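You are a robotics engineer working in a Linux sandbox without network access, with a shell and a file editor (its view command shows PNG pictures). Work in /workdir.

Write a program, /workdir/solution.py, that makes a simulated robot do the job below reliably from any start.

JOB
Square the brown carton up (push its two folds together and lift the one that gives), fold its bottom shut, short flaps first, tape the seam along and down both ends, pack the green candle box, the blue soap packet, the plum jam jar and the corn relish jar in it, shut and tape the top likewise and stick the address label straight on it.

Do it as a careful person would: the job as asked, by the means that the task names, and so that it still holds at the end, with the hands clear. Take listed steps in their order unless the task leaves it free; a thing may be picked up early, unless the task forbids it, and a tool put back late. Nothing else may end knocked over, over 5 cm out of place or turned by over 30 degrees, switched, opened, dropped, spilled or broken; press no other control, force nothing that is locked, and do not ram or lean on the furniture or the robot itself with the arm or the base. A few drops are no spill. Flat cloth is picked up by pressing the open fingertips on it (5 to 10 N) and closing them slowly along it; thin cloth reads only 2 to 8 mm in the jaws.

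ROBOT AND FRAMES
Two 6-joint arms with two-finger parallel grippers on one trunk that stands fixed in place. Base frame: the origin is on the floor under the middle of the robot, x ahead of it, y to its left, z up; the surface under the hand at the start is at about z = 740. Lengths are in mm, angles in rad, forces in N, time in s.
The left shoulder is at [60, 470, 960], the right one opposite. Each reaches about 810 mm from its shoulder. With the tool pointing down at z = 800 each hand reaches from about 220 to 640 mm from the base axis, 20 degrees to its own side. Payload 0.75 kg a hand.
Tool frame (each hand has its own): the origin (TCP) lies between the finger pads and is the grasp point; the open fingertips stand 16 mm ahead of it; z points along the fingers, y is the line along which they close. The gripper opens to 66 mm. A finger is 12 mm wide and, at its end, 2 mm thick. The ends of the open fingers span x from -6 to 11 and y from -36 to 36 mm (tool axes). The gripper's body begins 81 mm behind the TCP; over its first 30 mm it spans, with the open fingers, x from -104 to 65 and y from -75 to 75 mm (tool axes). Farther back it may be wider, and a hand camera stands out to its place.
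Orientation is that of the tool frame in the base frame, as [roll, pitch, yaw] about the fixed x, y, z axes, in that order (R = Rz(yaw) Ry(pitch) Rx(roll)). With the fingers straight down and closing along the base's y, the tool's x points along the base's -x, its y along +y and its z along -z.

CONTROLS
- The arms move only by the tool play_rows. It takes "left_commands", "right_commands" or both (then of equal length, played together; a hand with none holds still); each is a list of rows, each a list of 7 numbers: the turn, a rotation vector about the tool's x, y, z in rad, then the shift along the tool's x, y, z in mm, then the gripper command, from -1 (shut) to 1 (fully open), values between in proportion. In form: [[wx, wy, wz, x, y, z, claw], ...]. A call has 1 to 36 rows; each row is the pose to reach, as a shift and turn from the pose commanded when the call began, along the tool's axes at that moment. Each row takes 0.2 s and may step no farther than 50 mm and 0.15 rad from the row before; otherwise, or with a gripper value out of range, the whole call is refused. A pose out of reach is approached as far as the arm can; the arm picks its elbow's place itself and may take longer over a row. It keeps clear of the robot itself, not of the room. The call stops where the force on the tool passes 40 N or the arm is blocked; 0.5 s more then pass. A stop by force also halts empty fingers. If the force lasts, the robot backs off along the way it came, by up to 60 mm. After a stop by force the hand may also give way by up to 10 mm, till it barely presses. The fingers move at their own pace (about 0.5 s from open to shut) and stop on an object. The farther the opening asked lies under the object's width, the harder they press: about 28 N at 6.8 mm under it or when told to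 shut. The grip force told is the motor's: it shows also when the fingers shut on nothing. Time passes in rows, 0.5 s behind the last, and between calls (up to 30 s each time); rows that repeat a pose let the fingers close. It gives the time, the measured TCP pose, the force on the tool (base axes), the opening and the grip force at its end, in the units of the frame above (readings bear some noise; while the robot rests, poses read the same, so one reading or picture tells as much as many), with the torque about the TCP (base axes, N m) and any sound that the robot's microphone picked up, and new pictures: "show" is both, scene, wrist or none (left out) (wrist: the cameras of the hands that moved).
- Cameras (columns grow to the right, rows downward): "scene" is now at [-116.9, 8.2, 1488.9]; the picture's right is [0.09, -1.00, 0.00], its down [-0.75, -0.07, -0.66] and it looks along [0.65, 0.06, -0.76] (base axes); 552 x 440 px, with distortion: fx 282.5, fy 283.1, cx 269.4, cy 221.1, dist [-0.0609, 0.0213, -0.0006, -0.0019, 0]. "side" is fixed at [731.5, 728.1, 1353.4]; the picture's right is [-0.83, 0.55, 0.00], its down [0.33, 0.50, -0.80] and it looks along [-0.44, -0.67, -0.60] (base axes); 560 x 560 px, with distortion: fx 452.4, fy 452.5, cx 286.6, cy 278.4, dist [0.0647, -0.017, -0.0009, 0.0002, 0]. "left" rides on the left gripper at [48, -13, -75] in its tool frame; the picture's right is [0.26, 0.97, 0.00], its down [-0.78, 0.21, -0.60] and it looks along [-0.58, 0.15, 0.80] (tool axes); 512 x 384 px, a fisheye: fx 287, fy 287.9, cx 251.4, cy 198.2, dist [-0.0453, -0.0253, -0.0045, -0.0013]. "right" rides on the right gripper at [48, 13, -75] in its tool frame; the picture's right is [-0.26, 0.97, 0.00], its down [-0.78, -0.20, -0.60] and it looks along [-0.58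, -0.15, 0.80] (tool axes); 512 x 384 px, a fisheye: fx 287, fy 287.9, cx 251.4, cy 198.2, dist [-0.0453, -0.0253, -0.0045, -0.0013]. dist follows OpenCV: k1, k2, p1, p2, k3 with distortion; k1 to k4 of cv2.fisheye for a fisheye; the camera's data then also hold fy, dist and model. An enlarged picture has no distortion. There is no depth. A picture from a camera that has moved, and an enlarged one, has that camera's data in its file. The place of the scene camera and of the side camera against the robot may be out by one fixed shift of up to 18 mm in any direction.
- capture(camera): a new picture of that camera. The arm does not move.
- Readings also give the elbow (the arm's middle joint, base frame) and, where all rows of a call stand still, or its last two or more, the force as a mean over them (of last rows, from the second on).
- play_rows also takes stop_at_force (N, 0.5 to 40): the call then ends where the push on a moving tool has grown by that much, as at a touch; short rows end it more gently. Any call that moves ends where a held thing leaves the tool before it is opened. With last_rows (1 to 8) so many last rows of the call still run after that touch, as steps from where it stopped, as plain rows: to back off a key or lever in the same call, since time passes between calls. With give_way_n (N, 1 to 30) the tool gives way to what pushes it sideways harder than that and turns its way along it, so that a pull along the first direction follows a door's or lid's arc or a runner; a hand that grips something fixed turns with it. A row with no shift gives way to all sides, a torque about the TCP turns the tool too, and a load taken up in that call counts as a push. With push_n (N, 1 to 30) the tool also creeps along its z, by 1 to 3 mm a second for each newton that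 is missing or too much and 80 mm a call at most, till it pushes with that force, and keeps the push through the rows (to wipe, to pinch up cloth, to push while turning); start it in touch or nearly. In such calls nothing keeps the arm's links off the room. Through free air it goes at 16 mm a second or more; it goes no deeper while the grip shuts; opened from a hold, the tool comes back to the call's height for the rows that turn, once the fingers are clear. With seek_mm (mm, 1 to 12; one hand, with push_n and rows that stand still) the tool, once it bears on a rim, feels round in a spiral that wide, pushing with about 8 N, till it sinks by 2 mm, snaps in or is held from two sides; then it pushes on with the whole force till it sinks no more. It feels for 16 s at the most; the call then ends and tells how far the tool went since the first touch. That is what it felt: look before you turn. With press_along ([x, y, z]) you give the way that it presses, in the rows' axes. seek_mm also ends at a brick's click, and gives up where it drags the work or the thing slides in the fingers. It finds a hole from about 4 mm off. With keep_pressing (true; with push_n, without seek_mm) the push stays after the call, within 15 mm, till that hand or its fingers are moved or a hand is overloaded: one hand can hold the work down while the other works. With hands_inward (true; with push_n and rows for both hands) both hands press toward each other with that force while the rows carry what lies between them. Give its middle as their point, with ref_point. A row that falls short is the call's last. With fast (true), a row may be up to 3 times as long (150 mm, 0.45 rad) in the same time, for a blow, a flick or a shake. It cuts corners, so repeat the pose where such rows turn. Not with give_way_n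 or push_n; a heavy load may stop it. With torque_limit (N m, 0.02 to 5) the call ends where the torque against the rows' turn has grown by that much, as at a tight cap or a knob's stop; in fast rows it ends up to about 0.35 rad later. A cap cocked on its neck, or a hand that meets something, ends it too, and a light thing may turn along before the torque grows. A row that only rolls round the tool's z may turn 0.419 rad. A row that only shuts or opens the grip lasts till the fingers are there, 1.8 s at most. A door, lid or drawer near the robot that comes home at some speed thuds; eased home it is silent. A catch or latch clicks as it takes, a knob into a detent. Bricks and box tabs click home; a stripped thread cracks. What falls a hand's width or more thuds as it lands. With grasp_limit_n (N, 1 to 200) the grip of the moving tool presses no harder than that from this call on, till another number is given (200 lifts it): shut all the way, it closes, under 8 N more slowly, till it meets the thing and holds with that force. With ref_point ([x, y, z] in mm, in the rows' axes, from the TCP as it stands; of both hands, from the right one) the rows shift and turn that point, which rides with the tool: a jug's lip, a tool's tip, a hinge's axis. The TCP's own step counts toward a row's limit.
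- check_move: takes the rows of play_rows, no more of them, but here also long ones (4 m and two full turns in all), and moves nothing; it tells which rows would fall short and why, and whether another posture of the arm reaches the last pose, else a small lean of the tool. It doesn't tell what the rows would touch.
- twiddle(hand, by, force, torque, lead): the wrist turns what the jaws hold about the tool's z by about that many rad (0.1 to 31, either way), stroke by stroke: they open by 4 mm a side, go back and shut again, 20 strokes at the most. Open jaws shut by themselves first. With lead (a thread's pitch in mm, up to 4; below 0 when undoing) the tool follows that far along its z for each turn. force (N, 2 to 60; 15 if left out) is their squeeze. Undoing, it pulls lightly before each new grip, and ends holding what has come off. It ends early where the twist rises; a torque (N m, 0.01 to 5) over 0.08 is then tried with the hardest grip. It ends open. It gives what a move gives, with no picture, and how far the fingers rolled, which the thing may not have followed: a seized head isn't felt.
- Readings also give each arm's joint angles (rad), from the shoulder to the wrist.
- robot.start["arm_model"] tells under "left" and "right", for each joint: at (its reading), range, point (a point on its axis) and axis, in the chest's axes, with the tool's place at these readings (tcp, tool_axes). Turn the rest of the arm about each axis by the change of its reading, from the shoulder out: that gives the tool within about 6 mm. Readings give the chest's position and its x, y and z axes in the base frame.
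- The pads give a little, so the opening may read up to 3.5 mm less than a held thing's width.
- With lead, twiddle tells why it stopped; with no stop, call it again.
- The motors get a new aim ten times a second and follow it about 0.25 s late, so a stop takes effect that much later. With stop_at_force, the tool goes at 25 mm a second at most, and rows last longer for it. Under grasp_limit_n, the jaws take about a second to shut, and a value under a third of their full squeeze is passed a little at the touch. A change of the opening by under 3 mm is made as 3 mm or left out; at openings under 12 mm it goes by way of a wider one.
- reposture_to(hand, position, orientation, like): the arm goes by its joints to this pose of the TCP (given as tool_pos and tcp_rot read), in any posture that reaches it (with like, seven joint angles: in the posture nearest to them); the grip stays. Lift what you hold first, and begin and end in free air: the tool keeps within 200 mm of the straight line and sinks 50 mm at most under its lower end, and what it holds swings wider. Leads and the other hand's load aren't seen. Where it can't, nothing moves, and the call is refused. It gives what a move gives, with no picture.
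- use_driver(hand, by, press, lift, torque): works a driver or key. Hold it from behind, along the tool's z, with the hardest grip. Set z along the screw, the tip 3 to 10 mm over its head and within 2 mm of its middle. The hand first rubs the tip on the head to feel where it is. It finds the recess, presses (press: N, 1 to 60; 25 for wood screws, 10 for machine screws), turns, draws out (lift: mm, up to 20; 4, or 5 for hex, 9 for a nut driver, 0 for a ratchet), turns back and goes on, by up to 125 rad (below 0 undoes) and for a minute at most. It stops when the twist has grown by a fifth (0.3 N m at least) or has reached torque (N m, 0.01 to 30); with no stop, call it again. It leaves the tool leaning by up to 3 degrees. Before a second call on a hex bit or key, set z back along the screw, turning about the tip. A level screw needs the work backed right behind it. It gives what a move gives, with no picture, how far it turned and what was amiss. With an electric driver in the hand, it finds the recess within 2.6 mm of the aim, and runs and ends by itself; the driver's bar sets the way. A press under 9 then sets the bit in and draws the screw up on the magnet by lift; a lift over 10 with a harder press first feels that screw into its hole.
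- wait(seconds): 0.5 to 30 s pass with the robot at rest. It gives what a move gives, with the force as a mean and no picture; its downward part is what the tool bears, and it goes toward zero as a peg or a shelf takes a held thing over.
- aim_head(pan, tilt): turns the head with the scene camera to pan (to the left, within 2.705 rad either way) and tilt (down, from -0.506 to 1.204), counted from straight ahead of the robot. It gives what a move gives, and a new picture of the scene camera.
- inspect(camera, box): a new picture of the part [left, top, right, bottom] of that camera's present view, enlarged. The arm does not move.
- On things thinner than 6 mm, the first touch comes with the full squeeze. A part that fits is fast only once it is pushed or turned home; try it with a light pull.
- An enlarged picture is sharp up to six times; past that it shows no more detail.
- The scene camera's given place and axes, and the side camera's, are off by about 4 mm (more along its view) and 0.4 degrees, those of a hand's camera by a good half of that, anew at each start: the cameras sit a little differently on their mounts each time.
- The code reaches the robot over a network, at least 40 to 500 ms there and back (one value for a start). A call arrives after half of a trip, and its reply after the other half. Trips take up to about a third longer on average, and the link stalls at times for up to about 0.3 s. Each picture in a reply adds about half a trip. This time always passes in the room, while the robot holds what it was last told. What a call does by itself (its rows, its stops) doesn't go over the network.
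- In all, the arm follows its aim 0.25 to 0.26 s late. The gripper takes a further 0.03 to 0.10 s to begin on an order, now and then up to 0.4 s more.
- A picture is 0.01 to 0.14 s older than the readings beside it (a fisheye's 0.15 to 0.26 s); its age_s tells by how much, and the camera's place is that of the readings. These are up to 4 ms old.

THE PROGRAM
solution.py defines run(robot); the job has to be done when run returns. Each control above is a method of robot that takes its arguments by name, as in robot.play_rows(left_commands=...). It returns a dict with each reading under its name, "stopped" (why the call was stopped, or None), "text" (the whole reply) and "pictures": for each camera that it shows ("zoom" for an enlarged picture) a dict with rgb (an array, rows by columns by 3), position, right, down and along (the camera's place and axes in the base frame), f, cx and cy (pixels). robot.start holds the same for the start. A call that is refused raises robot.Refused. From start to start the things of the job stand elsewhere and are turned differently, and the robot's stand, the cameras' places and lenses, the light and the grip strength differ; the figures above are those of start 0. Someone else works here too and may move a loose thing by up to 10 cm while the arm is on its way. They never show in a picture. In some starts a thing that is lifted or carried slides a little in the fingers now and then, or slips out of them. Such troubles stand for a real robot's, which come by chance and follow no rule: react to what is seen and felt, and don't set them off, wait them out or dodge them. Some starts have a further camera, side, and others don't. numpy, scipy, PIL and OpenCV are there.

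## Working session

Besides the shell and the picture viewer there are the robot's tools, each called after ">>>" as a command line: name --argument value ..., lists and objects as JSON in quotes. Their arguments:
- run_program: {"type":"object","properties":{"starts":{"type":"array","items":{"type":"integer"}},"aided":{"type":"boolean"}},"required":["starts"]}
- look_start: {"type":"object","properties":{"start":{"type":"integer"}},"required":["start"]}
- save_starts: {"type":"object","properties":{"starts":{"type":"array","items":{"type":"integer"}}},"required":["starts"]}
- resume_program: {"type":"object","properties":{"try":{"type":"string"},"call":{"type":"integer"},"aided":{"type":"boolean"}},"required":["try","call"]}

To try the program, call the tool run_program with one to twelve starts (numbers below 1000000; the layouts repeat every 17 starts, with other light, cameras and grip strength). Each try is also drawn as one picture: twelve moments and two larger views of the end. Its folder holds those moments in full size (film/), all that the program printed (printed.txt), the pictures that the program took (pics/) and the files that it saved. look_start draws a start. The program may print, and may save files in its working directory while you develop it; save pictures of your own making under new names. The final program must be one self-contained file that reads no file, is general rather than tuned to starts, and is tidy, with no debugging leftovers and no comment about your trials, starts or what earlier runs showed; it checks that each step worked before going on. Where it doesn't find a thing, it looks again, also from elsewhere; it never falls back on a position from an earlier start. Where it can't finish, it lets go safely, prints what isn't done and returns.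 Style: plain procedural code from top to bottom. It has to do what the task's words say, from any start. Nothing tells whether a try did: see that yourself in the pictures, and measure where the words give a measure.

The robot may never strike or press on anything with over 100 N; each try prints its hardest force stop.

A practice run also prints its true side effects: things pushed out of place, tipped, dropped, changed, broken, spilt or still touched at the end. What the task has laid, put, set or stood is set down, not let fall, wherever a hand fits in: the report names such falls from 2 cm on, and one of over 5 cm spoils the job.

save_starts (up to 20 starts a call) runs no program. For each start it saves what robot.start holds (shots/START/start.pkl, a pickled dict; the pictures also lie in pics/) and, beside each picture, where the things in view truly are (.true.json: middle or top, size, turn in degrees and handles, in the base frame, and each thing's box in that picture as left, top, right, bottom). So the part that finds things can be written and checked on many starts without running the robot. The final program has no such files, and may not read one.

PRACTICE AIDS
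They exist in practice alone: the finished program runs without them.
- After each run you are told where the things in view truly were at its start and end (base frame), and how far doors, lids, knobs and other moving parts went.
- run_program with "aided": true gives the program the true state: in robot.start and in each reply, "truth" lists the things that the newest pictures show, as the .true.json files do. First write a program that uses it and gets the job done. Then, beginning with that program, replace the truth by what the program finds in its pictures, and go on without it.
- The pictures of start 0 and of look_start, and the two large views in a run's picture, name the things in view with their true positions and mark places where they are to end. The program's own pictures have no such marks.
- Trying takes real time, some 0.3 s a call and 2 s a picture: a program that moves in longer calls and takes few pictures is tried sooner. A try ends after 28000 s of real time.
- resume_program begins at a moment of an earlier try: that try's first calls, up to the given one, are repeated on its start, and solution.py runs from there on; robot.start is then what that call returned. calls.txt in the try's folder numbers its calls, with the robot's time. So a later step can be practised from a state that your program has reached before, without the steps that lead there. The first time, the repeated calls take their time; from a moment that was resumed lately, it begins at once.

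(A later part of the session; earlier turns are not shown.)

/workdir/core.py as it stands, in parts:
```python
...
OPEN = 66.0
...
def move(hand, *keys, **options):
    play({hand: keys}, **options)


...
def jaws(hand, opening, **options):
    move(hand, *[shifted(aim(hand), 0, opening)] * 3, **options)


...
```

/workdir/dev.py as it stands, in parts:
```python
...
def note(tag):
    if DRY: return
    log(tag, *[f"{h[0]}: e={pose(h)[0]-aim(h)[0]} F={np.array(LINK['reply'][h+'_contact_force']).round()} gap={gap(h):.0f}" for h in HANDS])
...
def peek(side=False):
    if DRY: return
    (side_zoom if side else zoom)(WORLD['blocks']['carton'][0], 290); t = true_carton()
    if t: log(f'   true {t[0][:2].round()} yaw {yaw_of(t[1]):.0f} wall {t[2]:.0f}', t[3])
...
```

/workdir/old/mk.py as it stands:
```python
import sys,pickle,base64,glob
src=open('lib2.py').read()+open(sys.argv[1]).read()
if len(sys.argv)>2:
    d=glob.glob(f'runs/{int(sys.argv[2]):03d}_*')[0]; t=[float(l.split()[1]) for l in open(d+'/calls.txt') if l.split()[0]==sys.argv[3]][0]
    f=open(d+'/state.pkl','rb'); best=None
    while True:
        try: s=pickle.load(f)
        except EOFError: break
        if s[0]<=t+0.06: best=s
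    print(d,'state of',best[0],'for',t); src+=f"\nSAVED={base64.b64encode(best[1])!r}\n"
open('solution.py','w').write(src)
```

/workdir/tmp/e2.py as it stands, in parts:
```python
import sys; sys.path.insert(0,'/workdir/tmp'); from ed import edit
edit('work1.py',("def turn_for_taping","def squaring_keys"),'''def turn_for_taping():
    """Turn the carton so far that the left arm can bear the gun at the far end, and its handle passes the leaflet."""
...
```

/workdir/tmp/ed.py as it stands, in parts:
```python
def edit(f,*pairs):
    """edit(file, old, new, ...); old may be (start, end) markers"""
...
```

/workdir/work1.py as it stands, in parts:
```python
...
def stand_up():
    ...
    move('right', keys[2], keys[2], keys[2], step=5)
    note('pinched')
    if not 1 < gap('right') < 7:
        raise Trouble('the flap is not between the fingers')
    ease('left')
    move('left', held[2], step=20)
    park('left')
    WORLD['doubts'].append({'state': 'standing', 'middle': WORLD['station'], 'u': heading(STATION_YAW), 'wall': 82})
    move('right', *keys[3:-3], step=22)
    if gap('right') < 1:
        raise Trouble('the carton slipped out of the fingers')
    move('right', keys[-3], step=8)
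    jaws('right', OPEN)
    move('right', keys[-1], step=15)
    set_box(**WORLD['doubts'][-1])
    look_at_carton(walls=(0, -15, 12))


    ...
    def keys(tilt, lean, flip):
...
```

```bash
cd /workdir && cat look1.py mk.py tmp/ed.py tmp/lg.sh tmp/pic.py
```

```text
# ------------------------------------------------------------------ looking

ERRORS = {'left': np.zeros(12), 'right': np.zeros(12), 'scene': np.zeros(6)}


def spin(degrees):
    return Rotation.from_rotvec(np.radians(degrees)).as_matrix()


def moved(picture, pivot, change):
    """The picture with its camera shifted by change[:3] and turned about a pivot by change[3:]."""
    R = spin(change[3:])
    return {**picture, 'position': pivot + change[:3] + R @ (picture['position'] - pivot),
            'axes': R @ picture['axes']}


def influences(hand, q):
    """How a hand's camera shifts and turns for a degree of each joint, and for errors of its mount."""
    position, R = forward(hand, q)
    columns = [10 * np.r_[p - position, np.degrees(rotvec(M @ R.T))]
               for p, M in (forward(hand, q + d) for d in np.radians(np.eye(6) / 10))]
    return np.c_[np.array(columns).T, np.kron(np.eye(2), R)]


def glance(hand):
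    LINK['reply'] = LINK['robot'].wait(seconds=0.5)
    reply = LINK['robot'].capture(camera=hand)
    return moved(develop(reply, hand), reading(hand)[0], influences(hand, joints(hand)) @ ERRORS[hand])


def zoom(point, half):
    """An enlarged picture from the head, half mm to either side of a point."""
    view = WORLD['view']
    size = view['size']
    reach = half * view['f'] / ((point - view['position']) @ view['axes'][:, 2]) * size / size[0]
    centre = np.clip(project(view, point), reach, size - 1 - reach)
    reply = LINK['robot'].inspect(camera='scene', box=[int(v) for v in (*centre - reach, *centre + reach)])
    picture = develop(reply, 'zoom')
    return moved(picture, picture['position'], ERRORS['scene'])


def viewing_postures(hand, point, direction, spread, distance):
    """Postures from which a hand's camera looks at a point, about along a direction."""
    rng, found = np.random.default_rng(1), []
    mount, view = np.array([48, -13 * SIDE[hand], -75]), axes([-0.58, 0.15 * SIDE[hand], 0.8], Y)
    for _ in range(600):
        ray = unit(direction + [*rng.normal(0, spread, 2), 0])
        R = axes(ray, rng.normal(size=3)) @ view.T
        position = point - distance * ray - R @ mount
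        found += [q for q in postures(hand, position, R)
                  if position[0] > 250 and joint_margin(q) > 0.3 and q[4] > 0.4 and abs(q[3]) < 1.7 and q[2] > 0.7]
    if not found:
        raise Trouble(f'the {hand} camera cannot be brought to see {point.round()}')
    room = clearance(hand, found, OPEN, ('arm',)).min(0)
    return np.array(found)[room >= min(50, np.median(room))]


def most_unlike(found, count):
    picked = [found[0]]
    while len(picked) < count:
        picked.append(found[np.argmax(np.min([np.linalg.norm((found - q) / found.std(0), axis=1) for q in picked], 0))])
    return sorted(picked, key=lambda q: q[5])


def camera_error(picture, pivot, parts, guess, doubt):
    """How the camera would have to be moved to see the carton where it was thought to be."""
    return fit(picture, evidence(picture, like_flat_card(picture)),
               lambda x: list((np.array(parts) - pivot - x[:3]) @ spin(x[3:]) + pivot),
               guess, [40, 40, 40, 6, 6, 6], [reach for reach in (40, 30, 20, 12, 8, 5, 4, 4) if reach <= doubt])


def solve_errors(views, parts):
    """Put what the cameras see down to the joints' offsets, the mounts and the carton's own place."""
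    columns = {'left': slice(0, 12), 'right': slice(12, 24), 'scene': slice(24, 30)}
    spread = np.array([0.7, 0.2, 0.2, 2, 2, 2, 2, 2, 2, 0.3, 0.3, 0.3] * 2 + [8, 8, 8, 0.3, 0.3, 0.3, 50, 50, 5])
    errors = np.zeros(33)
    for doubt in (40, 20, 8):
        normal, right, good = np.diag(spread**-2), np.zeros(33), []
        for camera, picture, pivot, influence in views:
            slopes = np.zeros((6, 33))
            slopes[:, columns[camera]] = influence
            slopes[:, 30:] = -np.c_[np.eye(6)[:, :2], np.r_[np.radians(np.cross(Z, pivot - WORLD['box']['middle'])), Z]]
            error, certainty, match = camera_error(picture, pivot, parts, slopes @ errors, doubt)
            if doubt == 8: log('   view', camera, error, error - slopes @ errors, round(match, 2))
            if match > 0.6:
                certainty = np.linalg.inv(np.linalg.inv(certainty) + np.diag([0.5, 0.5, 0.5, 0.15, 0.15, 0.15])**2)
                normal += slopes.T @ certainty @ slopes
                right += slopes.T @ certainty @ error
                good.append(camera)
        errors = np.linalg.solve(normal, right)
    if min(good.count(hand) for hand in HANDS) < 3:
        raise Trouble('the cameras do not agree on the carton')
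    return {camera: errors[part] for camera, part in columns.items()}


def calibrate():
    """Each hand's camera and the head look at the flat carton, so that all three agree on places."""
    middle, views = WORLD['box']['middle'], []
    for hand in HANDS:
        for q in most_unlike(viewing_postures(hand, middle, -Z, 0.4, 330), 5):
            travel(hand, q, OPEN)
            views.append((hand, glance(hand), reading(hand)[0], influences(hand, joints(hand))))
        park(hand)
    picture = look_at_carton()
    if np.linalg.norm(WORLD['box']['middle'] - middle) > 4:
        raise Trouble('the carton was moved')
    views.append(('scene', picture, picture['position'], np.eye(6)))
    ERRORS.update(solve_errors(views, carton_parts('lying', carton_guess())))
    for hand in HANDS:
        offset = ARM[hand]['offset'] = np.radians(ERRORS[hand][:6])
        q = ARM[hand]['q'] + offset
        ARM[hand].update(q=q, target=ARM[hand]['target'] + offset, aim=(*forward(hand, q), OPEN))
    look_at_carton()
    look_at_goods()
    look_at('address label')
    look_for(['leaflet'], WORLD['things']['leaflet'][0], 340)


def carton_guess(yaw=0, wall=0):
    box = WORLD['box']
    return np.r_[box['middle'], yaw_of(box['u']) + yaw, box['wall'] + wall, box['folds'],
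                 [90 * (box['state'] == 'upright')] * 4]


def find_carton(picture, yaws, walls, reach):
    state, flat = WORLD['box']['state'], WORLD['box']['wall'] < 5 and walls == (0,)
    upper, lower = {'lying': (1, 1), 'standing': (10, 4), 'upright': (12, 0.1)}[state]
    spread = [30, 30, 0.1 if state == 'lying' else 1, 10, 0.1 if flat else 2 if state == 'upright' else 10,
              *[upper] * 4, *[lower] * 4]
    likeness = like_flat_card(picture) if flat else like_card(picture)
    return locate(picture, evidence(picture, likeness), lambda x: carton_parts(state, x),
                  [carton_guess(yaw, wall) for yaw in yaws for wall in walls], spread, reach)


def look_at_carton(yaws=(0, -12, 12), walls=(0,), reach=130):
    for half in (290, 380, 480):
        picture = zoom(WORLD['blocks']['carton'][0], half)
        x, match, _ = find_carton(picture, yaws, walls, reach)
        saw_carton(x, match)
        if match > 0.5:
            set_box(middle=x[:2], u=heading(x[3]), wall=x[4])
            return picture
        yaws, walls, reach = range(-48, 49, 12), (0, -20, 20), reach + 60
    raise Trouble('the carton is not to be seen')


def likeliest(picture, changes, yaws=(0,)):
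    """Of some changes that may have come over the carton, the first, unless a picture speaks for another."""
    before, marks = WORLD['box'], []
    for change in changes:
        WORLD['box'] = {**before, **change}
        marks.append(find_carton(picture, yaws, (0,), 30 * len(yaws))[2])
    WORLD['box'] = before
    log('   marks', np.round(marks))
    marks[0] += 0.08 * abs(marks[0])
    return changes[int(np.argmax(marks))]


def set_thing(name, x):
    centre, R = np.array([x[0], x[1], TABLE + LOOKS[name][1]]), turn(Z, x[2])
    WORLD['things'][name] = centre, x[2]
    if name == 'address label':
        WORLD['blocks']['feeder'] = block(centre + R @ [0, 14, -37], [120, 142, 78], R)
    elif name == 'leaflet':
        WORLD['blocks'][name] = block(centre + R @ turn(Y, -54) @ [0, 0, -30], [336, 426, 66], R @ turn(Y, -54))
    else:
        WORLD['blocks'][name] = block(centre, GOODS.get(name, (307, 125, 58)), R)


def find(picture, name, place, yaws, reach):
    """Look for a thing round a place in a picture, note it if it is there, and say how well it matches."""
    likeness = LOOKS[name][2](picture)
    signs = 2 * likeness - 1 if name == 'address label' else evidence(picture, likeness)
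    if 'jar' in name:
        centre, yaw = WORLD['things']['red tape gun']
        signs = np.minimum(signs, 1 - silhouette(picture, thing_parts('red tape gun', [*centre[:2], yaw])))
    x, match, _ = locate(picture, signs, lambda x: thing_parts(name, x), [(*place[:2], yaw) for yaw in yaws],
                         [30, 30, 0.1 if 'jar' in name else 15], reach)
    saw_thing(name, x, match)
    if match > 0.3:
        set_thing(name, x)
    return match


def turns_of(name, yaw):
    return [0] if 'jar' in name else yaw + np.arange(-80, 81, 16) / (1.6 if name in ('leaflet', 'address label') else 1)


def look_for(names, place, half, yaw=0):
    """Find things with the head camera, in ever wider views."""
    for wider in (1, 1.35, 1.8):
        picture = zoom(place, wider * half)
        names = [name for name in names if find(picture, name, place, turns_of(
            name, WORLD['things'].get(name, (place, yaw))[1]), 1.2 * wider * half) <= 0.3]
        if not names:
            return
    raise Trouble(f'the {names[0]} is not to be seen')


def look_at(name):
    look_for([name], WORLD['things'][name][0], 260 if name == 'red tape gun' else 180)


def look_at_goods():
    names = [name for name in ('red tape gun', *GOODS) if name in WORLD['blocks']]
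    places = np.array([WORLD['things'][name][0] for name in names])
    if names:
        look_for(names, (places.min(0) + places.max(0)) / 2, 300)


def look_from_hand(name):
    """Where the left hand's camera does not see a thing close by, the head looks for it."""
    centre, yaw = WORLD['things'][name]
    match = find(glance('left'), name, centre, [yaw], 30)
    if match < (0.3 if np.linalg.norm(WORLD['things'][name][0] - centre) < 12 else 0.6):
        set_thing(name, [*centre[:2], yaw])
        if WORLD.pop('confirmed', None) != name:
            park('left')
            look_at_goods()
            WORLD['confirmed'] = np.linalg.norm(WORLD['things'][name][0] - centre) < 8 and name


def choose_station():
    WORLD['station'] = np.array([np.clip(WORLD['box']['middle'][0] - 55, 365, 392), 5, TABLE])


def survey():
    """Find everything on the table."""
    WORLD.update(blocks={}, things={})
    CASTS.clear()
    park(*HANDS)
    view = develop(LINK['robot'].aim_head(pan=0.0, tilt=0.9), 'scene')
    WORLD['view'] = {key: view[key] for key in ('position', 'axes', 'f', 'middle', 'size')}
    set_box(state='lying', middle=on_plane(view, view['middle'] + [0, 20], TABLE), u=Y, wall=2.2, folds=[0, 0, 0, 0])
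    look_at_carton(range(-30, 31, 15), reach=250)
    look_at_carton()
    middle = WORLD['box']['middle']
    look_for(['red tape gun', *GOODS], middle + [60, 390, 0], 340, -90)
    look_for(['address label'], middle + [100, -300, 75], 260, -90)
    look_for(['leaflet'], middle + [360, 0, 130], 420)
    choose_station()
"""mk.py FIRST LAST [TRY_FOLDER] : solution.py for the stages FIRST..LAST (resumed at FIRST from that try)"""
import sys,pickle,base64,glob,re,os
ALL=[l.strip() for l in open('stages.txt') if l.strip()]
def source(extra=''):
    return ''.join(open(f).read() for f in ['core.py','model.py','sight.py','look1.py']+sorted(glob.glob('work?.py'))+['dev.py'])+(open('exp.py').read() if os.path.exists('exp.py') else '')+extra
if __name__=='__main__':
    a,b=sys.argv[1:3]; stages=ALL[ALL.index(a):ALL.index(b)+1] if b in ALL else b.split(";")
    extra=f'\nSTAGES={stages!r}\n'
    if len(sys.argv)>3:
        d=glob.glob(f'runs/{int(sys.argv[3]):03d}_start'+(sys.argv[4] if len(sys.argv)>4 else '*'))[0]; marks=[l for l in open(d+'/log.txt') if '=====' in l]
        line=[l for l in marks if l.split('===== ')[1].strip()==a] or [marks[-1]]
        call=int(line[0][1:].split()[0]); f=open(d+'/state.pkl','rb')
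        while True:
            s=pickle.load(f)
            if s[0]==call: break
        extra+=f'CALLS={call}\nSAVED={base64.b64encode(s[1])!r}\n'; print('resume',os.path.basename(d),'call',call,line[0].strip())
    open('solution.py','w').write(source(extra))
def edit(f,*pairs):
    """edit(file, old, new, ...); old may be (start, end) markers"""
    s=open(f).read()
    for a,b in zip(pairs[::2],pairs[1::2]):
        if isinstance(a,tuple):
            i=s.index(a[0]); j=s.index(a[1],i) if a[1] else len(s); s=s[:i]+b+s[j:]
        else:
            assert s.count(a)==1,(f,a,s.count(a)); s=s.replace(a,b)
    open(f,'w').write(s)
#!/bin/bash
# lg.sh RUN START [FROM_STAGE] [WIDTH]
f=$(ls -d /workdir/runs/$(printf %03d $1)_start$2*|head -1)/log.txt
sed -n "/===== ${3:-survey}/,\$p" $f | grep -v option | sed 's/np.float64//g; s/array//g; s/  */ /g; s/\[ /[/g; s/ [a-z][a-z]f=-\?0\b//g; s/z=\[740.0, 74[34].0\]//' | cut -c1-${4:-170}
"""pic.py RUN START COLS SCALE call... : montage of the zooms taken at those calls"""
import sys,glob; sys.path.insert(0,'/workdir/tmp'); from mont import mont
def files(run,start,calls):
    d=glob.glob(f'/workdir/runs/{int(run):03d}_start{start}')[0]; L=[l.split() for l in open(d+'/calls.txt')]
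    cs=[int(l[0]) for l in L if l[3] in('inspect','capture','aim_head')]; fs=[f for f in sorted(glob.glob(d+'/pics/*.png')) if '/000_' not in f]
    m=dict(zip(cs[::-1],fs[::-1])); return [m[min(m,key=lambda k:abs(k-int(c)))] for c in calls]
if __name__=='__main__': mont(files(sys.argv[1],sys.argv[2],sys.argv[5:]),int(sys.argv[3]),'/workdir/tmp/m.png',float(sys.argv[4]))
```

```bash
cd /workdir && cat dev.py && cat final.py && cat dry.py
```

```text
# ================= development harness (never in the final program) =================
import pickle, base64, traceback
np.set_printoptions(precision=1, suppress=True, linewidth=200)
DRY = globals().get('DRY', False)
def wrap(degrees, period=360):
    return (degrees + period / 2) % period - period / 2


def log(*a):
    if DRY:
        if 'option' in str(a[0]): print(*a)
    else:
        with open('log.txt', 'a') as f: print(f"[{LINK.get('calls',0)} {LINK['reply']['time']}]", *a, file=f)
def save_state():
    if DRY: return
    with open('state.pkl', 'ab') as f: pickle.dump((LINK['calls'], pickle.dumps((ARM, {**WORLD, 'casts': CASTS}, ERRORS))), f)
class Counting:
    def __init__(s, robot): s._r = robot
    def __getattr__(s, n):
        f = getattr(s._r, n)
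        if n in ('start', 'Refused'): return f
        def call(**kw):
            r = f(**kw); LINK['calls'] += 1
            if r.get('pictures'): LINK['last_truth'] = r.get('truth', [])
            x = [l[:170] for l in r['text'].split('\n') if l.startswith(('stopped', 'heard')) or any(w in l for w in ('leant', 'out of reach', 'short', 'block', 'hot', 'overload'))]
            if x: log('!!', x)
            if n == 'play_rows' and not DRY:
                with open('forces.pkl', 'ab') as g: pickle.dump((LINK['calls'], {h: (ARM[h]['command'], r[h + '_joint angles'], r[h + '_tool_pos'], r[h + '_tcp_rot'], r[h + '_contact_force'], r[h + '_wrist_torque']) for h in HANDS}), g)
            if r.get('pictures') and not DRY:
                with open('truth.pkl', 'ab') as g: pickle.dump((LINK['calls'], LINK.get('stage'), r.get('truth', []), {h: (joints(h), gap(h), reading(h)) for h in HANDS}, {**WORLD.get('box', {}), 'errors': dict(ERRORS), 'hold': WORLD.get('hold'), 'things': dict(WORLD.get('things', {}))}), g)
            return r
        return call
def note(tag):
    if DRY: return
    log(tag, *[f"{h[0]}: e={pose(h)[0]-aim(h)[0]} F={np.array(LINK['reply'][h+'_contact_force']).round()} gap={gap(h):.0f}" for h in HANDS])
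_choose = choose
def choose(hand, options, skip=('carton', 'arm'), held=False):
    i, q = _choose(hand, options, skip, held); keys = options[i]; Q = trace(hand, keys, q)
    c = clearances(hand, Q, max(k[2] for k in keys), skip); c = {n: round(v.min()) for n, v in c.items() if v.min() < (5 if DRY else 15) and (n != 'table' or (LINK['stage'] == 'turn_over' and v.min() < -3)) and (n!='stand' or v.min()<-12)}
    m = min(map(joint_margin, Q)); b = np.abs(Q[:, 4]).min()
    e = Q[:,2].min()-CRANK
    if DRY and not globals().get('VERBOSE'):
        w = {**{n.split()[-2 if ' ' in n else 0]: v for n, v in c.items() if v < 0}, **({'m': round(m, 2)} if m < 0.08 else {}), **({'q4': round(b, 2)} if b < 0.12 else {}), **({'el': round(e, 2)} if e < 0.25 else {})}
        LINK.setdefault('warn', {})[LINK['stage'] + ':' + hand[0] + (str(len(WORLD['blocks'])) + '+' * (ARM[hand]['load'] is not None) if 'pack' in LINK['stage'] else '')] = ','.join(f'{k}={v}' for k, v in w.items())
    else: log(f"   {LINK.get('stage')} {hand} option {i}/{len(options)} margin {m:.2f} q4 {b:.2f} elbow {e:.2f}", c)
    return i, q
def true_carton():
    T = {t['name']: t for t in LINK.get('last_truth', [])}
    if 'brown carton' not in T: return None
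    t = T['brown carton']; state = WORLD['box']['state']
    s = ' '.join(''.join(w[0] for w in n.split()[2:]) + f"={v['now']:.0f}" for n, v in sorted(T.items()) if n.startswith('brown carton') and 'flap' in n and abs(v['now']) > 1.5 and (state != 'upright' or 'top' in n or abs(v['now'] - 90) > 3))
    ws = [abs(k - T['brown carton ' + w + ' wall']['now']) for w, k in (('left', 0), ('right', 0), ('back', 180)) if 'brown carton ' + w + ' wall' in T]
    wall = ws[0] if ws else WORLD['box']['wall']; u = -heading(t['yaw']); c = np.array(t['centre'])
    if state == 'upright': u, wall = -u, 180 - wall
    m = c - 85 * cosd(wall) * u if t['tilt'] < 45 else c - 86.7 * (u * cosd(wall) + np.cross(Z, u) * sind(wall))
    return m, u, wall, (f"tilt={t['tilt']} z={t['foot_top_z'][0]:.0f} " if t['tilt'] not in (0, 90) or round(t['foot_top_z'][0]) not in (740, 741, 742, 825, 826) else '') + s
def saw_carton(x, match):
    t = true_carton()
    log(f"look {x[:2].round()} yaw {x[3]:.0f} wall {x[4]:.0f} m {match:.2f}", *(['err', np.r_[x[:2] - t[0][:2], wrap(x[3] - yaw_of(t[1])), x[4] - t[2]].round(), t[3]] if t else []))
def saw_thing(name, x, match):
    t = {t['name']: t for t in LINK.get('last_truth', [])}.get(name)
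    log(f"   saw {name.split()[-2:][0]} {x.round()} m {match:.2f}", *(['err', np.r_[x[:2] - t['centre'][:2], 0 if 'jar' in name else wrap(x[2] - t['yaw'], 180)].round()] if t else []))
def saw_held(x, match, held):
    t = {t['name']: t for t in LINK.get('last_truth', [])}.get('red tape gun'); p, R = pose('left'); P = lambda v: p + R @ (x[:3] + held @ (v - GRIP)); M = np.array([*box_axes(), Z])
    if t: ec, eh = M @ (P(np.zeros(3)) - t['centre']), M @ (P(np.array([-93.3, -17.2, 0])) - t['handles'][0])
    log(f'   held {x.round()} m {match:.2f} roller', where(P(ROLLER)).round(), *(['err c', ec.round(), 'h', eh.round()] if t else []))
def side_zoom(P, half):
    pic = WORLD.get('side')
    if pic is None: return zoom(P, half)
    c = project(pic, P); w = half * pic['f'] / np.linalg.norm(P - pic['position'])
    try: LINK['robot'].inspect(camera='side', box=[int(max(0, c[0] - w)), int(max(0, c[1] - w)), int(min(559, c[0] + w)), int(min(559, c[1] + w))])
    except LINK['robot'].Refused: LINK['calls'] += 0
def peek(side=False):
    if DRY: return
    (side_zoom if side else zoom)(WORLD['blocks']['carton'][0], 290); t = true_carton()
    if t: log(f'   true {t[0][:2].round()} yaw {yaw_of(t[1]):.0f} wall {t[2]:.0f}', t[3])
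def run(robot):
    LINK['calls'] = globals().get('CALLS', 0); connect(Counting(robot)); WORLD.update(blocks={}, things={}, held=None, taped=None, doubts=[])
    if not DRY and 'side' in robot.start.get('pictures', {}): WORLD['side'] = {k: v for k, v in develop(robot.start, 'side').items() if k in ('position', 'f', 'middle', 'axes')}
    if 'SAVED' in globals():
        a, w, e = pickle.loads(base64.b64decode(SAVED)); ARM.update(a); WORLD.update(w); ERRORS.update(e); CASTS.update(w.get('casts', {}))
    for stage in STAGES:
        LINK['stage'] = stage
        if not DRY: log('=====', stage); save_state()
        try: eval(stage) if '(' in stage else attempt(*eval(stage.rstrip('2') + ','))
        except Trouble as e:
            print('TROUBLE in', stage, e, [f.name+':'+str(f.lineno) for f in traceback.extract_tb(e.__traceback__)[2:]]); log('TROUBLE', e); return finish()
    if not DRY: log('===== end'); save_state(); print('done', LINK['reply']['time']); finish()
def log_trouble(e):
    t = ' '.join(f.name + ':' + str(f.lineno) for f in traceback.extract_tb(e.__traceback__)[1:]); log('TROUBLE', e, t)
    if DRY: print(t)
def _staged(name):
    f = globals()[name]
    def g(*a):
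        LINK['stage'] = name
        if not DRY: log('=====', name + '()' + ' ' * (WORLD['box']['state'] == 'upright' and name not in ('shut_top', 'turn_over')) + '#' * (WORLD['box']['state'] == 'upright' and name not in ('shut_top', 'turn_over'))); save_state()
        return f(*a)
    globals()[name] = g
for _n in 'free_carton square_up stand_up fold_long_flaps shut_top take_gun tape_near_end tape_along tape_far_end put_gun_back turn_back turn_over'.split(): _staged(_n)
def finish():
    if not DRY and 'carton' in WORLD['blocks']: log('END'); peek(); peek(True)
def check(hand, keys):
    Q = trace(hand, [aim(hand), *keys], ARM[hand]['q'])
    if Q is None: return
    c = clearances(hand, Q, 22, ('carton',)); c = {n: round(v.min()) for n, v in c.items() if v.min() < 10 and (n != 'stand' or v.min() < -12)}
    m = min(map(joint_margin, Q)); b = np.abs(Q[:, 4]).min()
    if min([0,*[v + 12 * (n in ('stand', 'arm')) - 10 * (n == 'leaflet') for n, v in c.items()]]) < -6 or m < 0.1 or b < 0.15 or Q[:,2].min()-CRANK < 0.35: log(f"   {LINK.get('stage')} option: check {where(keys[-1][0]+keys[-1][1]@WORLD['hold'][0]).round()} margin {m:.2f} q4 {b:.2f} elbow {Q[:,2].min()-CRANK:.2f}", c)
def see_roller(P=None):
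    if not DRY: (zoom if P is not None and where(P)[0] < 0 else side_zoom)(pose('left')[0] + pose('left')[1] @ WORLD['hold'][0] if P is None else P, 130)
DRY_WIDTH = {'take_gun': 22}
def see_goods():
    if DRY: return
    for t in LINK['robot'].capture(camera='left').get('truth', []):
        if t['name'] in GOODS and t['name'] not in WORLD['blocks']: log('   in', t['name'], where(np.array(t['centre'])).round(), round(wrap(t['yaw'] - yaw_of(WORLD['box']['u']), 180)), t['tilt'])
def see_label(tag):
    if DRY: return
    note(tag); (side_zoom if tag in ('end', 'up 40', 'up 10') else zoom)(pose('right')[0] if tag != 'end' else at(0, 0, 0), 130); t = {t['name']: t for t in LINK['last_truth']}.get('address label')
    if t: log('   label', where(np.array(t['centre'])).round(), round(t['yaw'] - yaw_of(WORLD['box']['u'])), t['tilt'], t['foot_top_z'])
"""final.py : writes final_solution.py (and with 'go', solution.py) without the development code"""
import re,glob,ast,sys,builtins
src=''.join(open(f).read() for f in ['core.py','model.py','sight.py','look1.py']+sorted(glob.glob('work?.py')))
DEV={'log','note','peek','check','log_trouble','saw_carton','saw_thing','saw_held','see_roller','see_goods','see_label'}
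isdev=lambda n:isinstance(n,ast.Expr) and isinstance(n.value,ast.Call) and getattr(n.value.func,'id',0) in DEV
lines=src.split('\n'); cuts=[]
for n in ast.walk(ast.parse(src)):
    if isinstance(n,ast.If) and not n.orelse and all(map(isdev,n.body)): cuts.append(n)
for n in ast.walk(ast.parse(src)):
    if isdev(n) and not any(c.lineno<=n.lineno<=c.end_lineno for c in cuts if isinstance(c,ast.If)): cuts.append(n)
for n in sorted(cuts,key=lambda n:(-n.lineno,-n.col_offset)):
    a,b=lines[n.lineno-1][:n.col_offset],lines[n.end_lineno-1][n.end_col_offset:]
    new=a.rstrip('; ')+b if a.strip() else a+b.lstrip('; ')
    lines[n.lineno-1:n.end_lineno]=[new] if new.strip() else []
s='\n'.join(lines)
for a,b in ((" and (push('right', u) > 4 or DRY)"," and push('right', u) > 4"),(" or (DRY and way > 36)",""),(" or DRY",""),(" and not DRY",""),(" 'rgb': rgb,","")): s=s.replace(a,b)
T=ast.parse(s)
stored={n.id for n in ast.walk(T) if isinstance(n,ast.Name) and not isinstance(n.ctx,ast.Load)}|{n.name for n in ast.walk(T) if isinstance(n,(ast.FunctionDef,ast.ClassDef,ast.ExceptHandler))}|{n.arg for n in ast.walk(T) if isinstance(n,ast.arg)}|{'np','cv2','Rotation'}|set(dir(builtins))
used={n.id for n in ast.walk(T) if isinstance(n,ast.Name) and isinstance(n.ctx,ast.Load)}
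print('undefined',used-stored); print('unused',{n for n in stored-used-set(dir(builtins)) if n and n!='_'})
print('long',[i+1 for i,l in enumerate(s.split('\n')) if len(l)>124],'lines',s.count('\n'),'semicolons',[i+1 for i,l in enumerate(s.split('\n')) if '); ' in l and '"""' not in l])
open('final_solution.py','w').write(s)
if 'go' in sys.argv: open('solution.py','w').write(s)
"""Kinematics-only stand-in: dry.py [-v] START... (all stages)"""
import sys,pickle,json,glob,time,numpy as np
from scipy.spatial.transform import Rotation as Rot
import core as K, mk
class Fake:
    class Refused(Exception): pass
    def __init__(s,n):
        s.start=pickle.load(open(f'shots/{n}/start.pkl','rb')); T={}
        for f in glob.glob(f'shots/{n}/pics/*.true.json'):
            for t in json.load(open(f))['things']: T[t['name']]=t
        if 'red tape gun' not in T:
            c,y={4:((480,370),-82),9:((640,330),-82),13:((610,450),-82),14:((560,390),-60),16:((570,470),-82)}[n]
            T['red tape gun']={'name':'red tape gun','centre':[*c,769],'size':[307,125,58],'yaw':y}
        s.start['truth']=list(T.values()); s.r=dict(s.start); s.calls=0; s.pics=0
        s.cmd={h:(np.array(s.r[h+'_tool_pos']),Rot.from_euler('xyz',s.r[h+'_tcp_rot']).as_matrix()) for h in K.HANDS}
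        s.q={h:np.delete(np.array(s.r[h+'_joint angles']),2) for h in K.HANDS}; s.qc={h:s.q[h].copy() for h in K.HANDS}
    def out(s,dt=0.1):
        s.calls+=1; s.r=dict(s.r); s.r['time']=round(s.r['time']+dt,1); s.r['stopped']=None; s.r['text']=''; return s.r
    def play_rows(s,**kw):
        r=s.out(0)
        for h in K.HANDS:
            rows=kw.get(h+'_commands')
            if not rows: continue
            assert len(rows)<=36
            p0,R0=s.cmd[h]
            for row in rows:
                p=p0+R0@row[3:6]; R=R0@Rot.from_rotvec(row[:3]).as_matrix(); q=K.inverse(h,p,R,s.qc[h])
                if q is None: print('DRY: out of reach',s.M['LINK']['stage'],h,p); continue
                if np.abs(q-s.qc[h]).max()>0.7: print('DRY: jump',s.M['LINK']['stage'],h,p,(q-s.qc[h]).round(2).tolist())
                s.qc[h]=q; w,sag=K.softness(q); s.q[h]=np.clip(s.q[h],q+sag-w,q+sag+w)
            s.cmd[h]=(p,R); pm,Rm=K.forward(h,s.q[h])
            r[h+'_tool_pos']=pm.tolist(); r[h+'_tcp_rot']=Rot.from_matrix(Rm).as_euler('xyz').tolist()
            r[h+'_joint angles']=np.insert(s.q[h],2,0).tolist(); r[h+'_finger_gap']=max(33*(1+rows[-1][6]),s.width(h)); n=len(rows)
        r['time']=round(r['time']+0.2*n+0.6,1)
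        return r
    def width(s,h): return s.M['LINK'].get('dry width') if h=='left' and s.M['LINK'].get('dry width') else 2.5
    def wait(s,seconds): return s.out(seconds)
    def capture(s,camera): return s.out()
    def inspect(s,camera,box): return s.out()
    def aim_head(s,pan,tilt): return s.out()
LEAF=[[f+96,e-210,0] for f,e in zip([640,670,660,670,545,572,560,590,730,730,680,620,610,740,700,570,690],[220,230,170,130,170,230,90,160,130,110,50,170,240,160,120,150,230])]
def one(n):
    import io,contextlib
    buf=io.StringIO()
    with contextlib.redirect_stdout(buf):
        t=time.time(); R=Fake(n); M={'DRY':True,'VERBOSE':'-v' in sys.argv,'TRUE_LEAFLET':'-l' in sys.argv}; exec(compile(mk.source(f'\nSTAGES={mk.ALL!r}\n'),'sol','exec'),M); R.M=M
        def feel(ds,reach,**kw): M['play']({h:[M['shifted'](M['aim'](h),(18 if h=='right' and len(ds)>1 else 10)*d)] for h,d in ds.items()}); return True
        def survey():
            W=M['WORLD']; W.update(blocks={},things={}); M['park'](*K.HANDS); T={t['name']:t for t in R.start['truth']}; t=T['brown carton']; u=-K.heading(t['yaw'])
            M['set_box'](state='lying',middle=np.array(t['centre'])-85*u,u=u,wall=2.2,folds=[0]*4)
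            for k in (*M['GOODS'],'red tape gun','address label'): M['set_thing'](k,[*T[k]['centre'][:2],T[k]['yaw']])
            M['set_thing']('leaflet',LEAF[n]); M['choose_station']()
        for k in ('calibrate','look_at_carton','look_at','look_at_goods','look_from_hand','look_at_held_gun','likeliest','check_label','glance'): M[k]=lambda *a,**k:None
        M['tape_lies']=M['look_at_held_gun']=lambda *a:True
        M['label_slip']=lambda *k:(np.zeros(3),0)
        def grip(name,options,width,*a,g=M['grip']): M['LINK']['dry width']=width; return g(name,options,width,*a)
        def let_go(o,g=M['let_go']): M['LINK']['dry width']=0; return g(o)
        def attempt(step,*a): M['WORLD']['doubts']=[]; return step(*a)
        M.update(grip=grip,let_go=let_go,attempt=attempt)
        M['survey']=survey; exec(open('dry_more.py').read(),M)
        M['feel']=feel; M['squeeze']=lambda:12; M['press_folds']=lambda f:None; M['span']=lambda c=iter(range(0,-1000,-10)):next(c); M['bear']=lambda *a:None; M['run'](R)
    return f"--- {n}: {R.calls} calls {R.r['time']} s, cpu {time.time()-t:.0f} "+' '.join(f'{k}({v})' for k,v in M['LINK'].get('warn',{}).items() if v)+"\n"+buf.getvalue()
if __name__=='__main__':
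    from multiprocessing import Pool
    starts=[int(a) for a in sys.argv[1:] if a[0]!='-'] or range(17)
    with Pool(2) as P:
        for s in P.imap(one,starts): print(s,end='')
```

```bash
cd /workdir && for s in 59 51 52; do echo "#### $s"; tmp/lg.sh 94 $s "stand_up()" 200 | sed -n 1,22p; done
```

```text
#### 59
[114 194.1] ===== stand_up()
[116 202.1] look [491. -127.] yaw 110 wall 115 m 0.83 err [2. 2. 0. 0.] 
[121 207.1] left holds l: e=[-1.8 1.2 -2.7] F=[2. -2. 5.] gap=0 r: e=[-2.2 -6.1 -7. ] F=[-1. -0. -2.] gap=66
[123 208.6] look [496. -138.] yaw 111 wall 124 m 0.81 err [1. 3. 1. 0.] 
[125 215.0] look [496. -138.] yaw 111 wall 124 m 0.73 err [1. 3. 1. 1.] 
[128 219.0] pinched l: e=[-1.9 1.4 -4.1] F=[2. -2. 6.] gap=0 r: e=[-1.3 2.2 1.9] F=[2. 0. -5.] gap=3
[136 240.1] look [324. 65.] yaw 33 wall 68 m 0.36 err [14. 10. -1. -15.] tilt=83 z=799 
[137 240.1] look [316. 55.] yaw 33 wall 85 m 0.49 err [7. 0. -1. 2.] tilt=83 z=799 
[138 240.1] look [323. 56.] yaw 33 wall 80 m 0.50 err [14. 1. -1. -3.] tilt=83 z=799 
[138 240.1] ===== fold_bottom_short_flaps
[140 245.9] look [327. 70.] yaw 30 wall 83 m 0.33 err [17. 15. -4. -0.] tilt=83 z=799 ftf=2
[141 245.9] look [325. 70.] yaw 30 wall 80 m 0.39 err [16. 16. -4. -3.] tilt=83 z=799 ftf=2
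[142 245.9] look [320. 62.] yaw 32 wall 73 m 0.54 err [10. 8. -2. -10.] tilt=83 z=799 ftf=2
[148 253.5] look [362. -19.] yaw 32 wall 83 m 0.55 err [8. 3. -1. -3.] tilt=86 z=814 fbf=4
[150 260.4] look [386. -7.] yaw 29 wall 87 m 0.64 err [32. 16. -4. 1.] tilt=86 z=815 fbf=4
[152 261.7] look [370. -15.] yaw 35 wall 82 m 0.61 err [6. 5. -1. -4.] tilt=87 z=818 fbf=4 rbf=2
[154 263.0] look [361. -21.] yaw 34 wall 81 m 0.64 err [5. 3. -1. -5.] tilt=88 z=819 fbf=3
[157 270.9] look [377. -8.] yaw 33 wall 94 m 0.65 err [-13. -31. -2. -31.] tilt=90 z=820 
[162 282.4] look [387. 7.] yaw 39 wall 99 m 0.75 err [-1. 1. -0. 0.] lbf=2
[164 283.9] look [409. 5.] yaw 51 wall 92 m 0.75 err [7. 2. 1. -1.] ftf=6
[167 294.4] look [408. 5.] yaw 53 wall 91 m 0.75 err [0. 1. -0. -0.] 
[171 303.5] creased l: e=[-0.3 -0.7 0.6] F=[6. -4. -1.] gap=8 r: e=[0.9 -0.6 0.5] F=[-1. -4. 1.] gap=56
#### 51
[148 211.2] ===== stand_up()
[150 215.4] look [366. -3.] yaw 98 wall 120 m 0.89 err [-8. -1. 0. -1.] 
[153 218.7] left holds l: e=[1. 4. -3.3] F=[0. 1. 4.] gap=0 r: e=[-5.4 -6.4 -13.6] F=[3. 3. -1.] gap=66
[155 220.1] look [368. -9.] yaw 98 wall 126 m 0.92 err [-8. -1. 0. -1.] 
[157 221.3] look [368. -13.] yaw 98 wall 123 m 0.91 err [-8. -0. 0. -1.] 
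[160 230.7] look [368. -14.] yaw 98 wall 122 m 0.82 err [-9. -1. 0. -1.] 
[165 236.0] pinched l: e=[2.1 4.7 -2.2] F=[0. -1. -1.] gap=0 r: e=[-0.2 0.6 -0. ] F=[2. 2. -4.] gap=4
[172 251.3] look [310. 69.] yaw 33 wall 83 m 0.91 err [-8. -2. -1. 0.] 
[172 251.3] ===== fold_bottom_short_flaps
[174 256.4] look [309. 69.] yaw 33 wall 82 m 0.89 err [-9. -2. -1. 0.] ftf=2
[181 263.9] look [350. 6.] yaw 35 wall 83 m 0.90 err [-10. -2. -1. 2.] 
[183 271.9] look [347. 5.] yaw 35 wall 83 m 0.87 err [-12. -2. -1. 2.] 
[190 282.9] look [366. 11.] yaw 36 wall 87 m 0.81 err [-5. -0. -0. -1.] ftf=3 rbf=115
[195 293.4] look [361. 8.] yaw 36 wall 87 m 0.88 err [-9. -2. -0. 0.] rbf=64
[198 301.6] creased l: e=[-0.7 1.7 6. ] F=[7. -5. 2.] gap=13 r: e=[-7.2 -5.5 -20.2] F=[-1. -4. 1.] gap=56
[202 312.4] look [351. 10.] yaw 35 wall 89 m 0.86 err [-10. -1. -1. 1.] lbf=98 rbf=63
[207 315.7] !! ['stopped in row 24 (right hand): the held thing left the tool; the commanded pose is now the measured one']
[208 322.0] !! ['stopped in row 1 (right hand): the held thing left the tool; the commanded pose is now the measured one']
[209 323.4] creased l: e=[-1.9 0.2 0.8] F=[1. -1. 0.] gap=66 r: e=[0.2 0.2 -1.2] F=[1. 4. -3.] gap=8
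[211 327.8] look [344. 9.] yaw 35 wall 88 m 0.89 err [-9. -1. -1. 1.] lbf=87 rbf=98
[211 327.8] ===== turn_for_taping
[213 332.1] look [343. 8.] yaw 35 wall 89 m 0.87 err [-10. -2. -1. 1.] lbf=87 rbf=98
#### 52
[111 202.7] ===== stand_up()
[113 208.2] look [417. -7.] yaw 90 wall 116 m 0.84 err [4. 2. 0. -1.] 
[115 211.2] left holds l: e=[-0.1 1.2 -1.7] F=[0. 1. 4.] gap=0 r: e=[-3.9 -7.5 -8.8] F=[2. 3. -1.] gap=66
[117 212.8] look [418. -15.] yaw 90 wall 123 m 0.88 err [5. 2. 0. -0.] 
[120 222.6] look [418. -15.] yaw 90 wall 123 m 0.80 err [5. 2. 0. -0.] 
[123 227.2] pinched l: e=[1.2 1.8 -3.7] F=[2. -0. 6.] gap=0 r: e=[1. 0.5 0. ] F=[-0. -1. -5.] gap=3
[130 244.6] look [369. -10.] yaw 36 wall 86 m 0.89 err [2. 1. -0. 1.] btf=2
[130 244.6] ===== fold_bottom_short_flaps
[132 251.7] look [369. -10.] yaw 36 wall 86 m 0.86 err [2. 1. -0. 1.] btf=2
[138 258.7] look [371. 3.] yaw 35 wall 86 m 0.87 err [4. 2. -0. 1.] 
[140 266.7] look [370. 2.] yaw 35 wall 86 m 0.78 err [3. 1. -0. 1.] 
[147 279.2] look [379. 6.] yaw 36 wall 88 m 0.83 err [4. 1. -0. 0.] rbf=114
[152 291.3] look [378. 6.] yaw 36 wall 88 m 0.86 err [4. 0. -0. 0.] rbf=60
[155 300.8] creased l: e=[1.3 2.8 0.3] F=[6. -3. -0.] gap=9 r: e=[-1.4 -2.7 -10.4] F=[-1. -3. 0.] gap=56
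[159 312.1] look [374. 22.] yaw 30 wall 88 m 0.89 err [3. 2. -0. 1.] lbf=105 rbf=60
[161 314.7] look [374. 22.] yaw 30 wall 88 m 0.90 err [3. 1. 0. 0.] lbf=105 rbf=60
[164 323.3] creased l: e=[0.3 0.3 -2.6] F=[-8. 6. -3.] gap=66 r: e=[0. 0.7 4.3] F=[2. 4. -2.] gap=9
[166 327.9] look [378. 28.] yaw 31 wall 89 m 0.90 err [1. 1. -1. 1.] lbf=93 rbf=95
[166 327.9] ===== turn_for_taping
[168 333.5] look [378. 28.] yaw 31 wall 89 m 0.91 err [1. 1. -1. 1.] lbf=93 rbf=95
[176 344.0] look [371. 7.] yaw 37 wall 88 m 0.92 err [2. 1. -1. 1.] lbf=93 rbf=93
[176 344.0] ===== seal
```

```bash
cd /workdir && export OMP_NUM_THREADS=1 && python3 - <<'E'
import sys; sys.path.insert(0,'tmp')
from ed import edit
edit('work1.py',
"""    move('right', *keys[3:-3], step=22)
    if gap""","""    move('right', *keys[3:6], step=22); peek(True); note('a')
    move('right', *keys[6:8], step=22); peek(True); note('b')
    move('right', *keys[8:-3], step=22); peek(True); note('c')
    if gap""",
"""    move('right', keys[-3], step=8)
    jaws('right', OPEN)
""","""    move('right', keys[-3], step=8); peek(True); note('d')
    jaws('right', OPEN); peek(True); note('e')
""")
E
python3 mk.py "stand_up()" "stand_up()" 94 51; ls runs/094_start51/pics | head -5
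```

```text
resume 094_start51 call 148 [148 211.2] ===== stand_up()
000_left.json
000_left.png
000_right.json
000_right.png
000_scene.json
```

>>> resume_program --try "094_start51" --call 148 --aided true

```text
start 51: the program ran to its end; ended at 252 s after 31 calls; force stops 0; side effects: none; picture: runs/095_start51/film.png
truly, at the start (base frame, mm): brown carton middle [330.0, 102.0, 742.0], turned -85.0 degrees; green candle box middle [404.0, 404.0, 760.0], turned -83.0 degrees; brown carton inside top [286.0, 98.0, 828.0], turned -85.0 degrees; blue soap packet middle [418.0, 279.0, 755.0], turned 7.0 degrees; plum jam jar middle [293.0, 464.0, 773.0], turned -162.0 degrees; corn relish jar middle [319.0, 370.0, 773.0], turned -106.0 degrees; address label middle [419.0, -360.0, 815.0], turned -74.0 degrees; brown carton back bottom flap middle [252.0, -75.0, 752.0], turned to 0.0 degrees (shut 90.0, open 0.0); brown carton back wall middle [345.0, -67.0, 752.0], turned to 178.0 degrees (shut 90.0, open 0.0); brown carton front bottom flap middle [237.0, 94.0, 742.0], turned to 0.0 degrees (shut 90.0, open 0.0); brown carton left bottom flap middle [237.0, 129.0, 749.0], turned to 0.0 degrees (shut 90.0, open 0.0); brown carton left wall middle [327.0, 137.0, 749.0], turned to 2.0 degrees (shut 90.0, open 0.0); brown carton right bottom flap middle [259.0, -110.0, 745.0], turned to -0.0 degrees (shut 90.0, open 0.0); brown carton right wall middle [349.0, -102.0, 745.0], turned to 2.0 degrees (shut 90.0, open 0.0); brown carton back top flap middle [439.0, -58.0, 752.0], turned to 0.0 degrees (shut 90.0, open 0.0); brown carton front top flap middle [423.0, 111.0, 742.0], turned to 0.0 degrees (shut 90.0, open 0.0)
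truly, at the end (base frame, mm): brown carton middle [276.0, 151.0, 876.0], turned -147.0 degrees; green candle box middle [404.0, 404.0, 760.0], turned -83.0 degrees; brown carton inside top [324.0, 79.0, 921.0], turned -147.0 degrees; blue soap packet middle [478.0, 327.0, 755.0], turned 7.0 degrees; plum jam jar middle [293.0, 464.0, 773.0], turned -162.0 degrees; corn relish jar middle [319.0, 370.0, 773.0], turned -106.0 degrees; address label middle [419.0, -360.0, 815.0], turned -74.0 degrees; brown carton back bottom flap middle [349.0, -7.0, 970.0], turned to -1.2 degrees (shut 90.0, open 0.0); brown carton back wall middle [349.0, -6.0, 876.0], turned to 98.6 degrees (shut 90.0, open 0.0); brown carton right bottom flap middle [210.0, 6.0, 966.0], turned to 0.1 degrees (shut 90.0, open 0.0); brown carton left bottom flap middle [415.0, 139.0, 966.0], turned to 0.0 degrees (shut 90.0, open 0.0); brown carton back top flap middle [349.0, -6.0, 783.0], turned to 0.6 degrees (shut 90.0, open 0.0); brown carton right wall middle [210.0, 6.0, 876.0], turned to 81.4 degrees (shut 90.0, open 0.0); brown carton left wall middle [415.0, 139.0, 876.0], turned to 81.4 degrees (shut 90.0, open 0.0); brown carton front bottom flap middle [276.0, 151.0, 970.0], turned to 0.4 degrees (shut 90.0, open 0.0); label feeder middle [444.0, -353.0, 777.0], turned -74.0 degrees
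truly, parts that move: brown carton back bottom flap turns from 90 (shut) to 0 (open) degrees: 0 at the start, -12 to 0.5 on the way, -1.2 at the end; brown carton back wall turns from 90 (shut) to 0 (open) degrees: 178 at the start, 45 to 178 on the way, 98.6 at the end; brown carton front bottom flap turns from 90 (shut) to 0 (open) degrees: 0 at the start, 0 to 0.8 on the way, 0.4 at the end; brown carton left bottom flap turns from 90 (shut) to 0 (open) degrees: 0 at the start, 0 to 0 on the way, 0 at the end; brown carton left wall turns from 90 (shut) to 0 (open) degrees: 2 at the start, 2 to 135 on the way, 81.4 at the end; brown carton right bottom flap turns from 90 (shut) to 0 (open) degrees: -0 at the start, -0 to 0.1 on the way, 0.1 at the end; brown carton right wall turns from 90 (shut) to 0 (open) degrees: 2 at the start, 2 to 135 on the way, 81.4 at the end; brown carton back top flap turns from 90 (shut) to 0 (open) degrees: 0 at the start, 0 to 0.7 on the way, 0.6 at the end
done 251.4
```

```bash
cd /workdir && export OMP_NUM_THREADS=1 && tmp/lg.sh 95 51 "stand_up()" 200; python3 tmp/pic.py 95 51 3 0.6 169 171 173 175 177 179
```

```text
[148 211.2] ===== stand_up()
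[148 211.2] ===== stand_up()
[150 215.3] look [366. -3.] yaw 98 wall 120 m 0.91 err [-8. -1. 0. -1.] 
[152 217.7] left holds l: e=[-2.1 1.2 -4.5] F=[1. -0. 4.] gap=0 r: e=[-5.6 -6.2 -13.5] F=[3. 4. -0.] gap=66
[154 219.3] look [368. -10.] yaw 98 wall 127 m 0.94 err [-9. -1. 0. -1.] 
[156 220.5] look [369. -15.] yaw 98 wall 122 m 0.91 err [-8. -0. 0. -1.] 
[159 229.8] look [369. -16.] yaw 99 wall 122 m 0.84 err [-8. -1. 1. -1.] 
[163 234.4] pinched l: e=[-1.1 1.7 -2.2] F=[0. -1. -1.] gap=0 r: e=[1. 0.8 0.7] F=[0. 2. -4.] gap=3
[167 241.8] true [273. 29.] yaw 90 wall 86 tilt=37 z=818 
[167 241.8] a l: e=[-1.9 0.8 -1.1] F=[4. 1. 2.] gap=0 r: e=[-2.5 -0.1 -0.4] F=[-0. -5. -2.] gap=2
[169 243.8] true [333. 27.] yaw 67 wall 85 tilt=70 z=873 
[169 243.8] b l: e=[-1.9 0.9 -1.1] F=[3. 1. 2.] gap=0 r: e=[-2.1 -0.2 1.4] F=[-3. -8. -4.] gap=2
[171 246.6] true [351. 6.] yaw 35 wall 83 tilt=112 z=921 bbf=-3
[171 246.6] c l: e=[-1.9 0.9 -1.1] F=[4. 1. 2.] gap=0 r: e=[0.1 -0.2 -0.6] F=[5. 4. -1.] gap=2
[173 248.2] true [352. 6.] yaw 35 wall 83 tilt=112 z=885 bbf=-3
[173 248.2] d l: e=[-2. 0.9 -1.1] F=[4. 1. 2.] gap=0 r: e=[-0.3 -1. -1.2] F=[0. 1. 1.] gap=2
[175 249.9] true [344. 23.] yaw 33 wall 82 tilt=104 z=865 bbf=-2
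[175 249.9] e l: e=[-2. 0.9 -1.1] F=[4. 1. 1.] gap=0 r: e=[-0.5 -0.8 -1.6] F=[0. 0. 1.] gap=66
[177 251.4] look [305. 71.] yaw 33 wall 82 m 0.86 err [-7. -1. -0. 0.] 
[177 251.4] ===== end
[177 251.4] END
[178 251.4] true [312. 72.] yaw 33 wall 81 
[179 251.4] true [312. 72.] yaw 33 wall 81 
```

View /workdir/tmp/m.png

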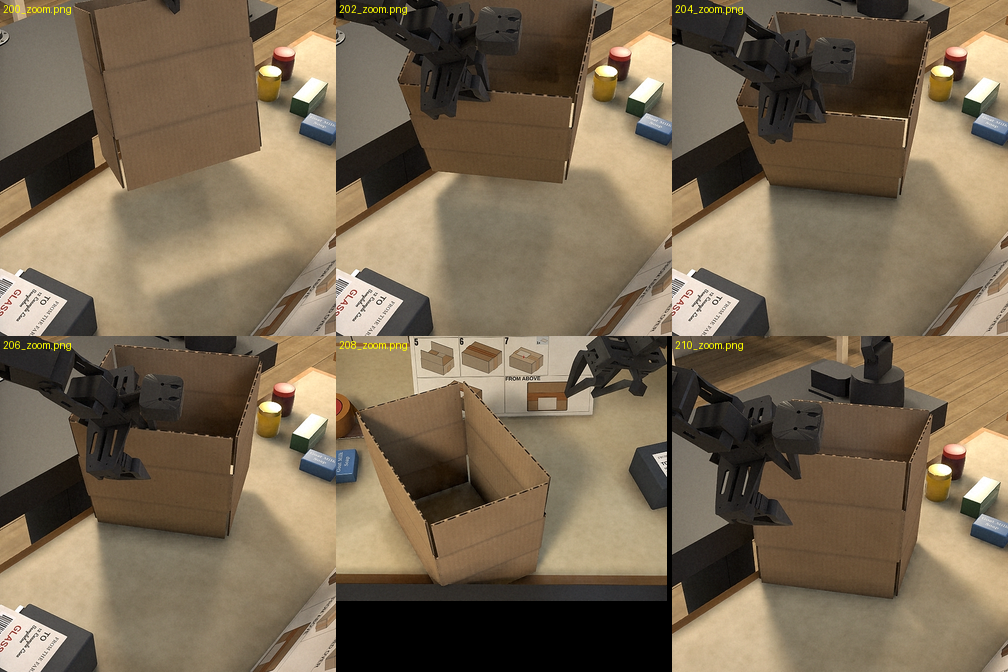

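```bash
cd /workdir && export OMP_NUM_THREADS=1 && python3 mk.py "stand_up()" "stand_up()" 94 52
```

```text
resume 094_start52 call 111 [111 202.7] ===== stand_up()
```

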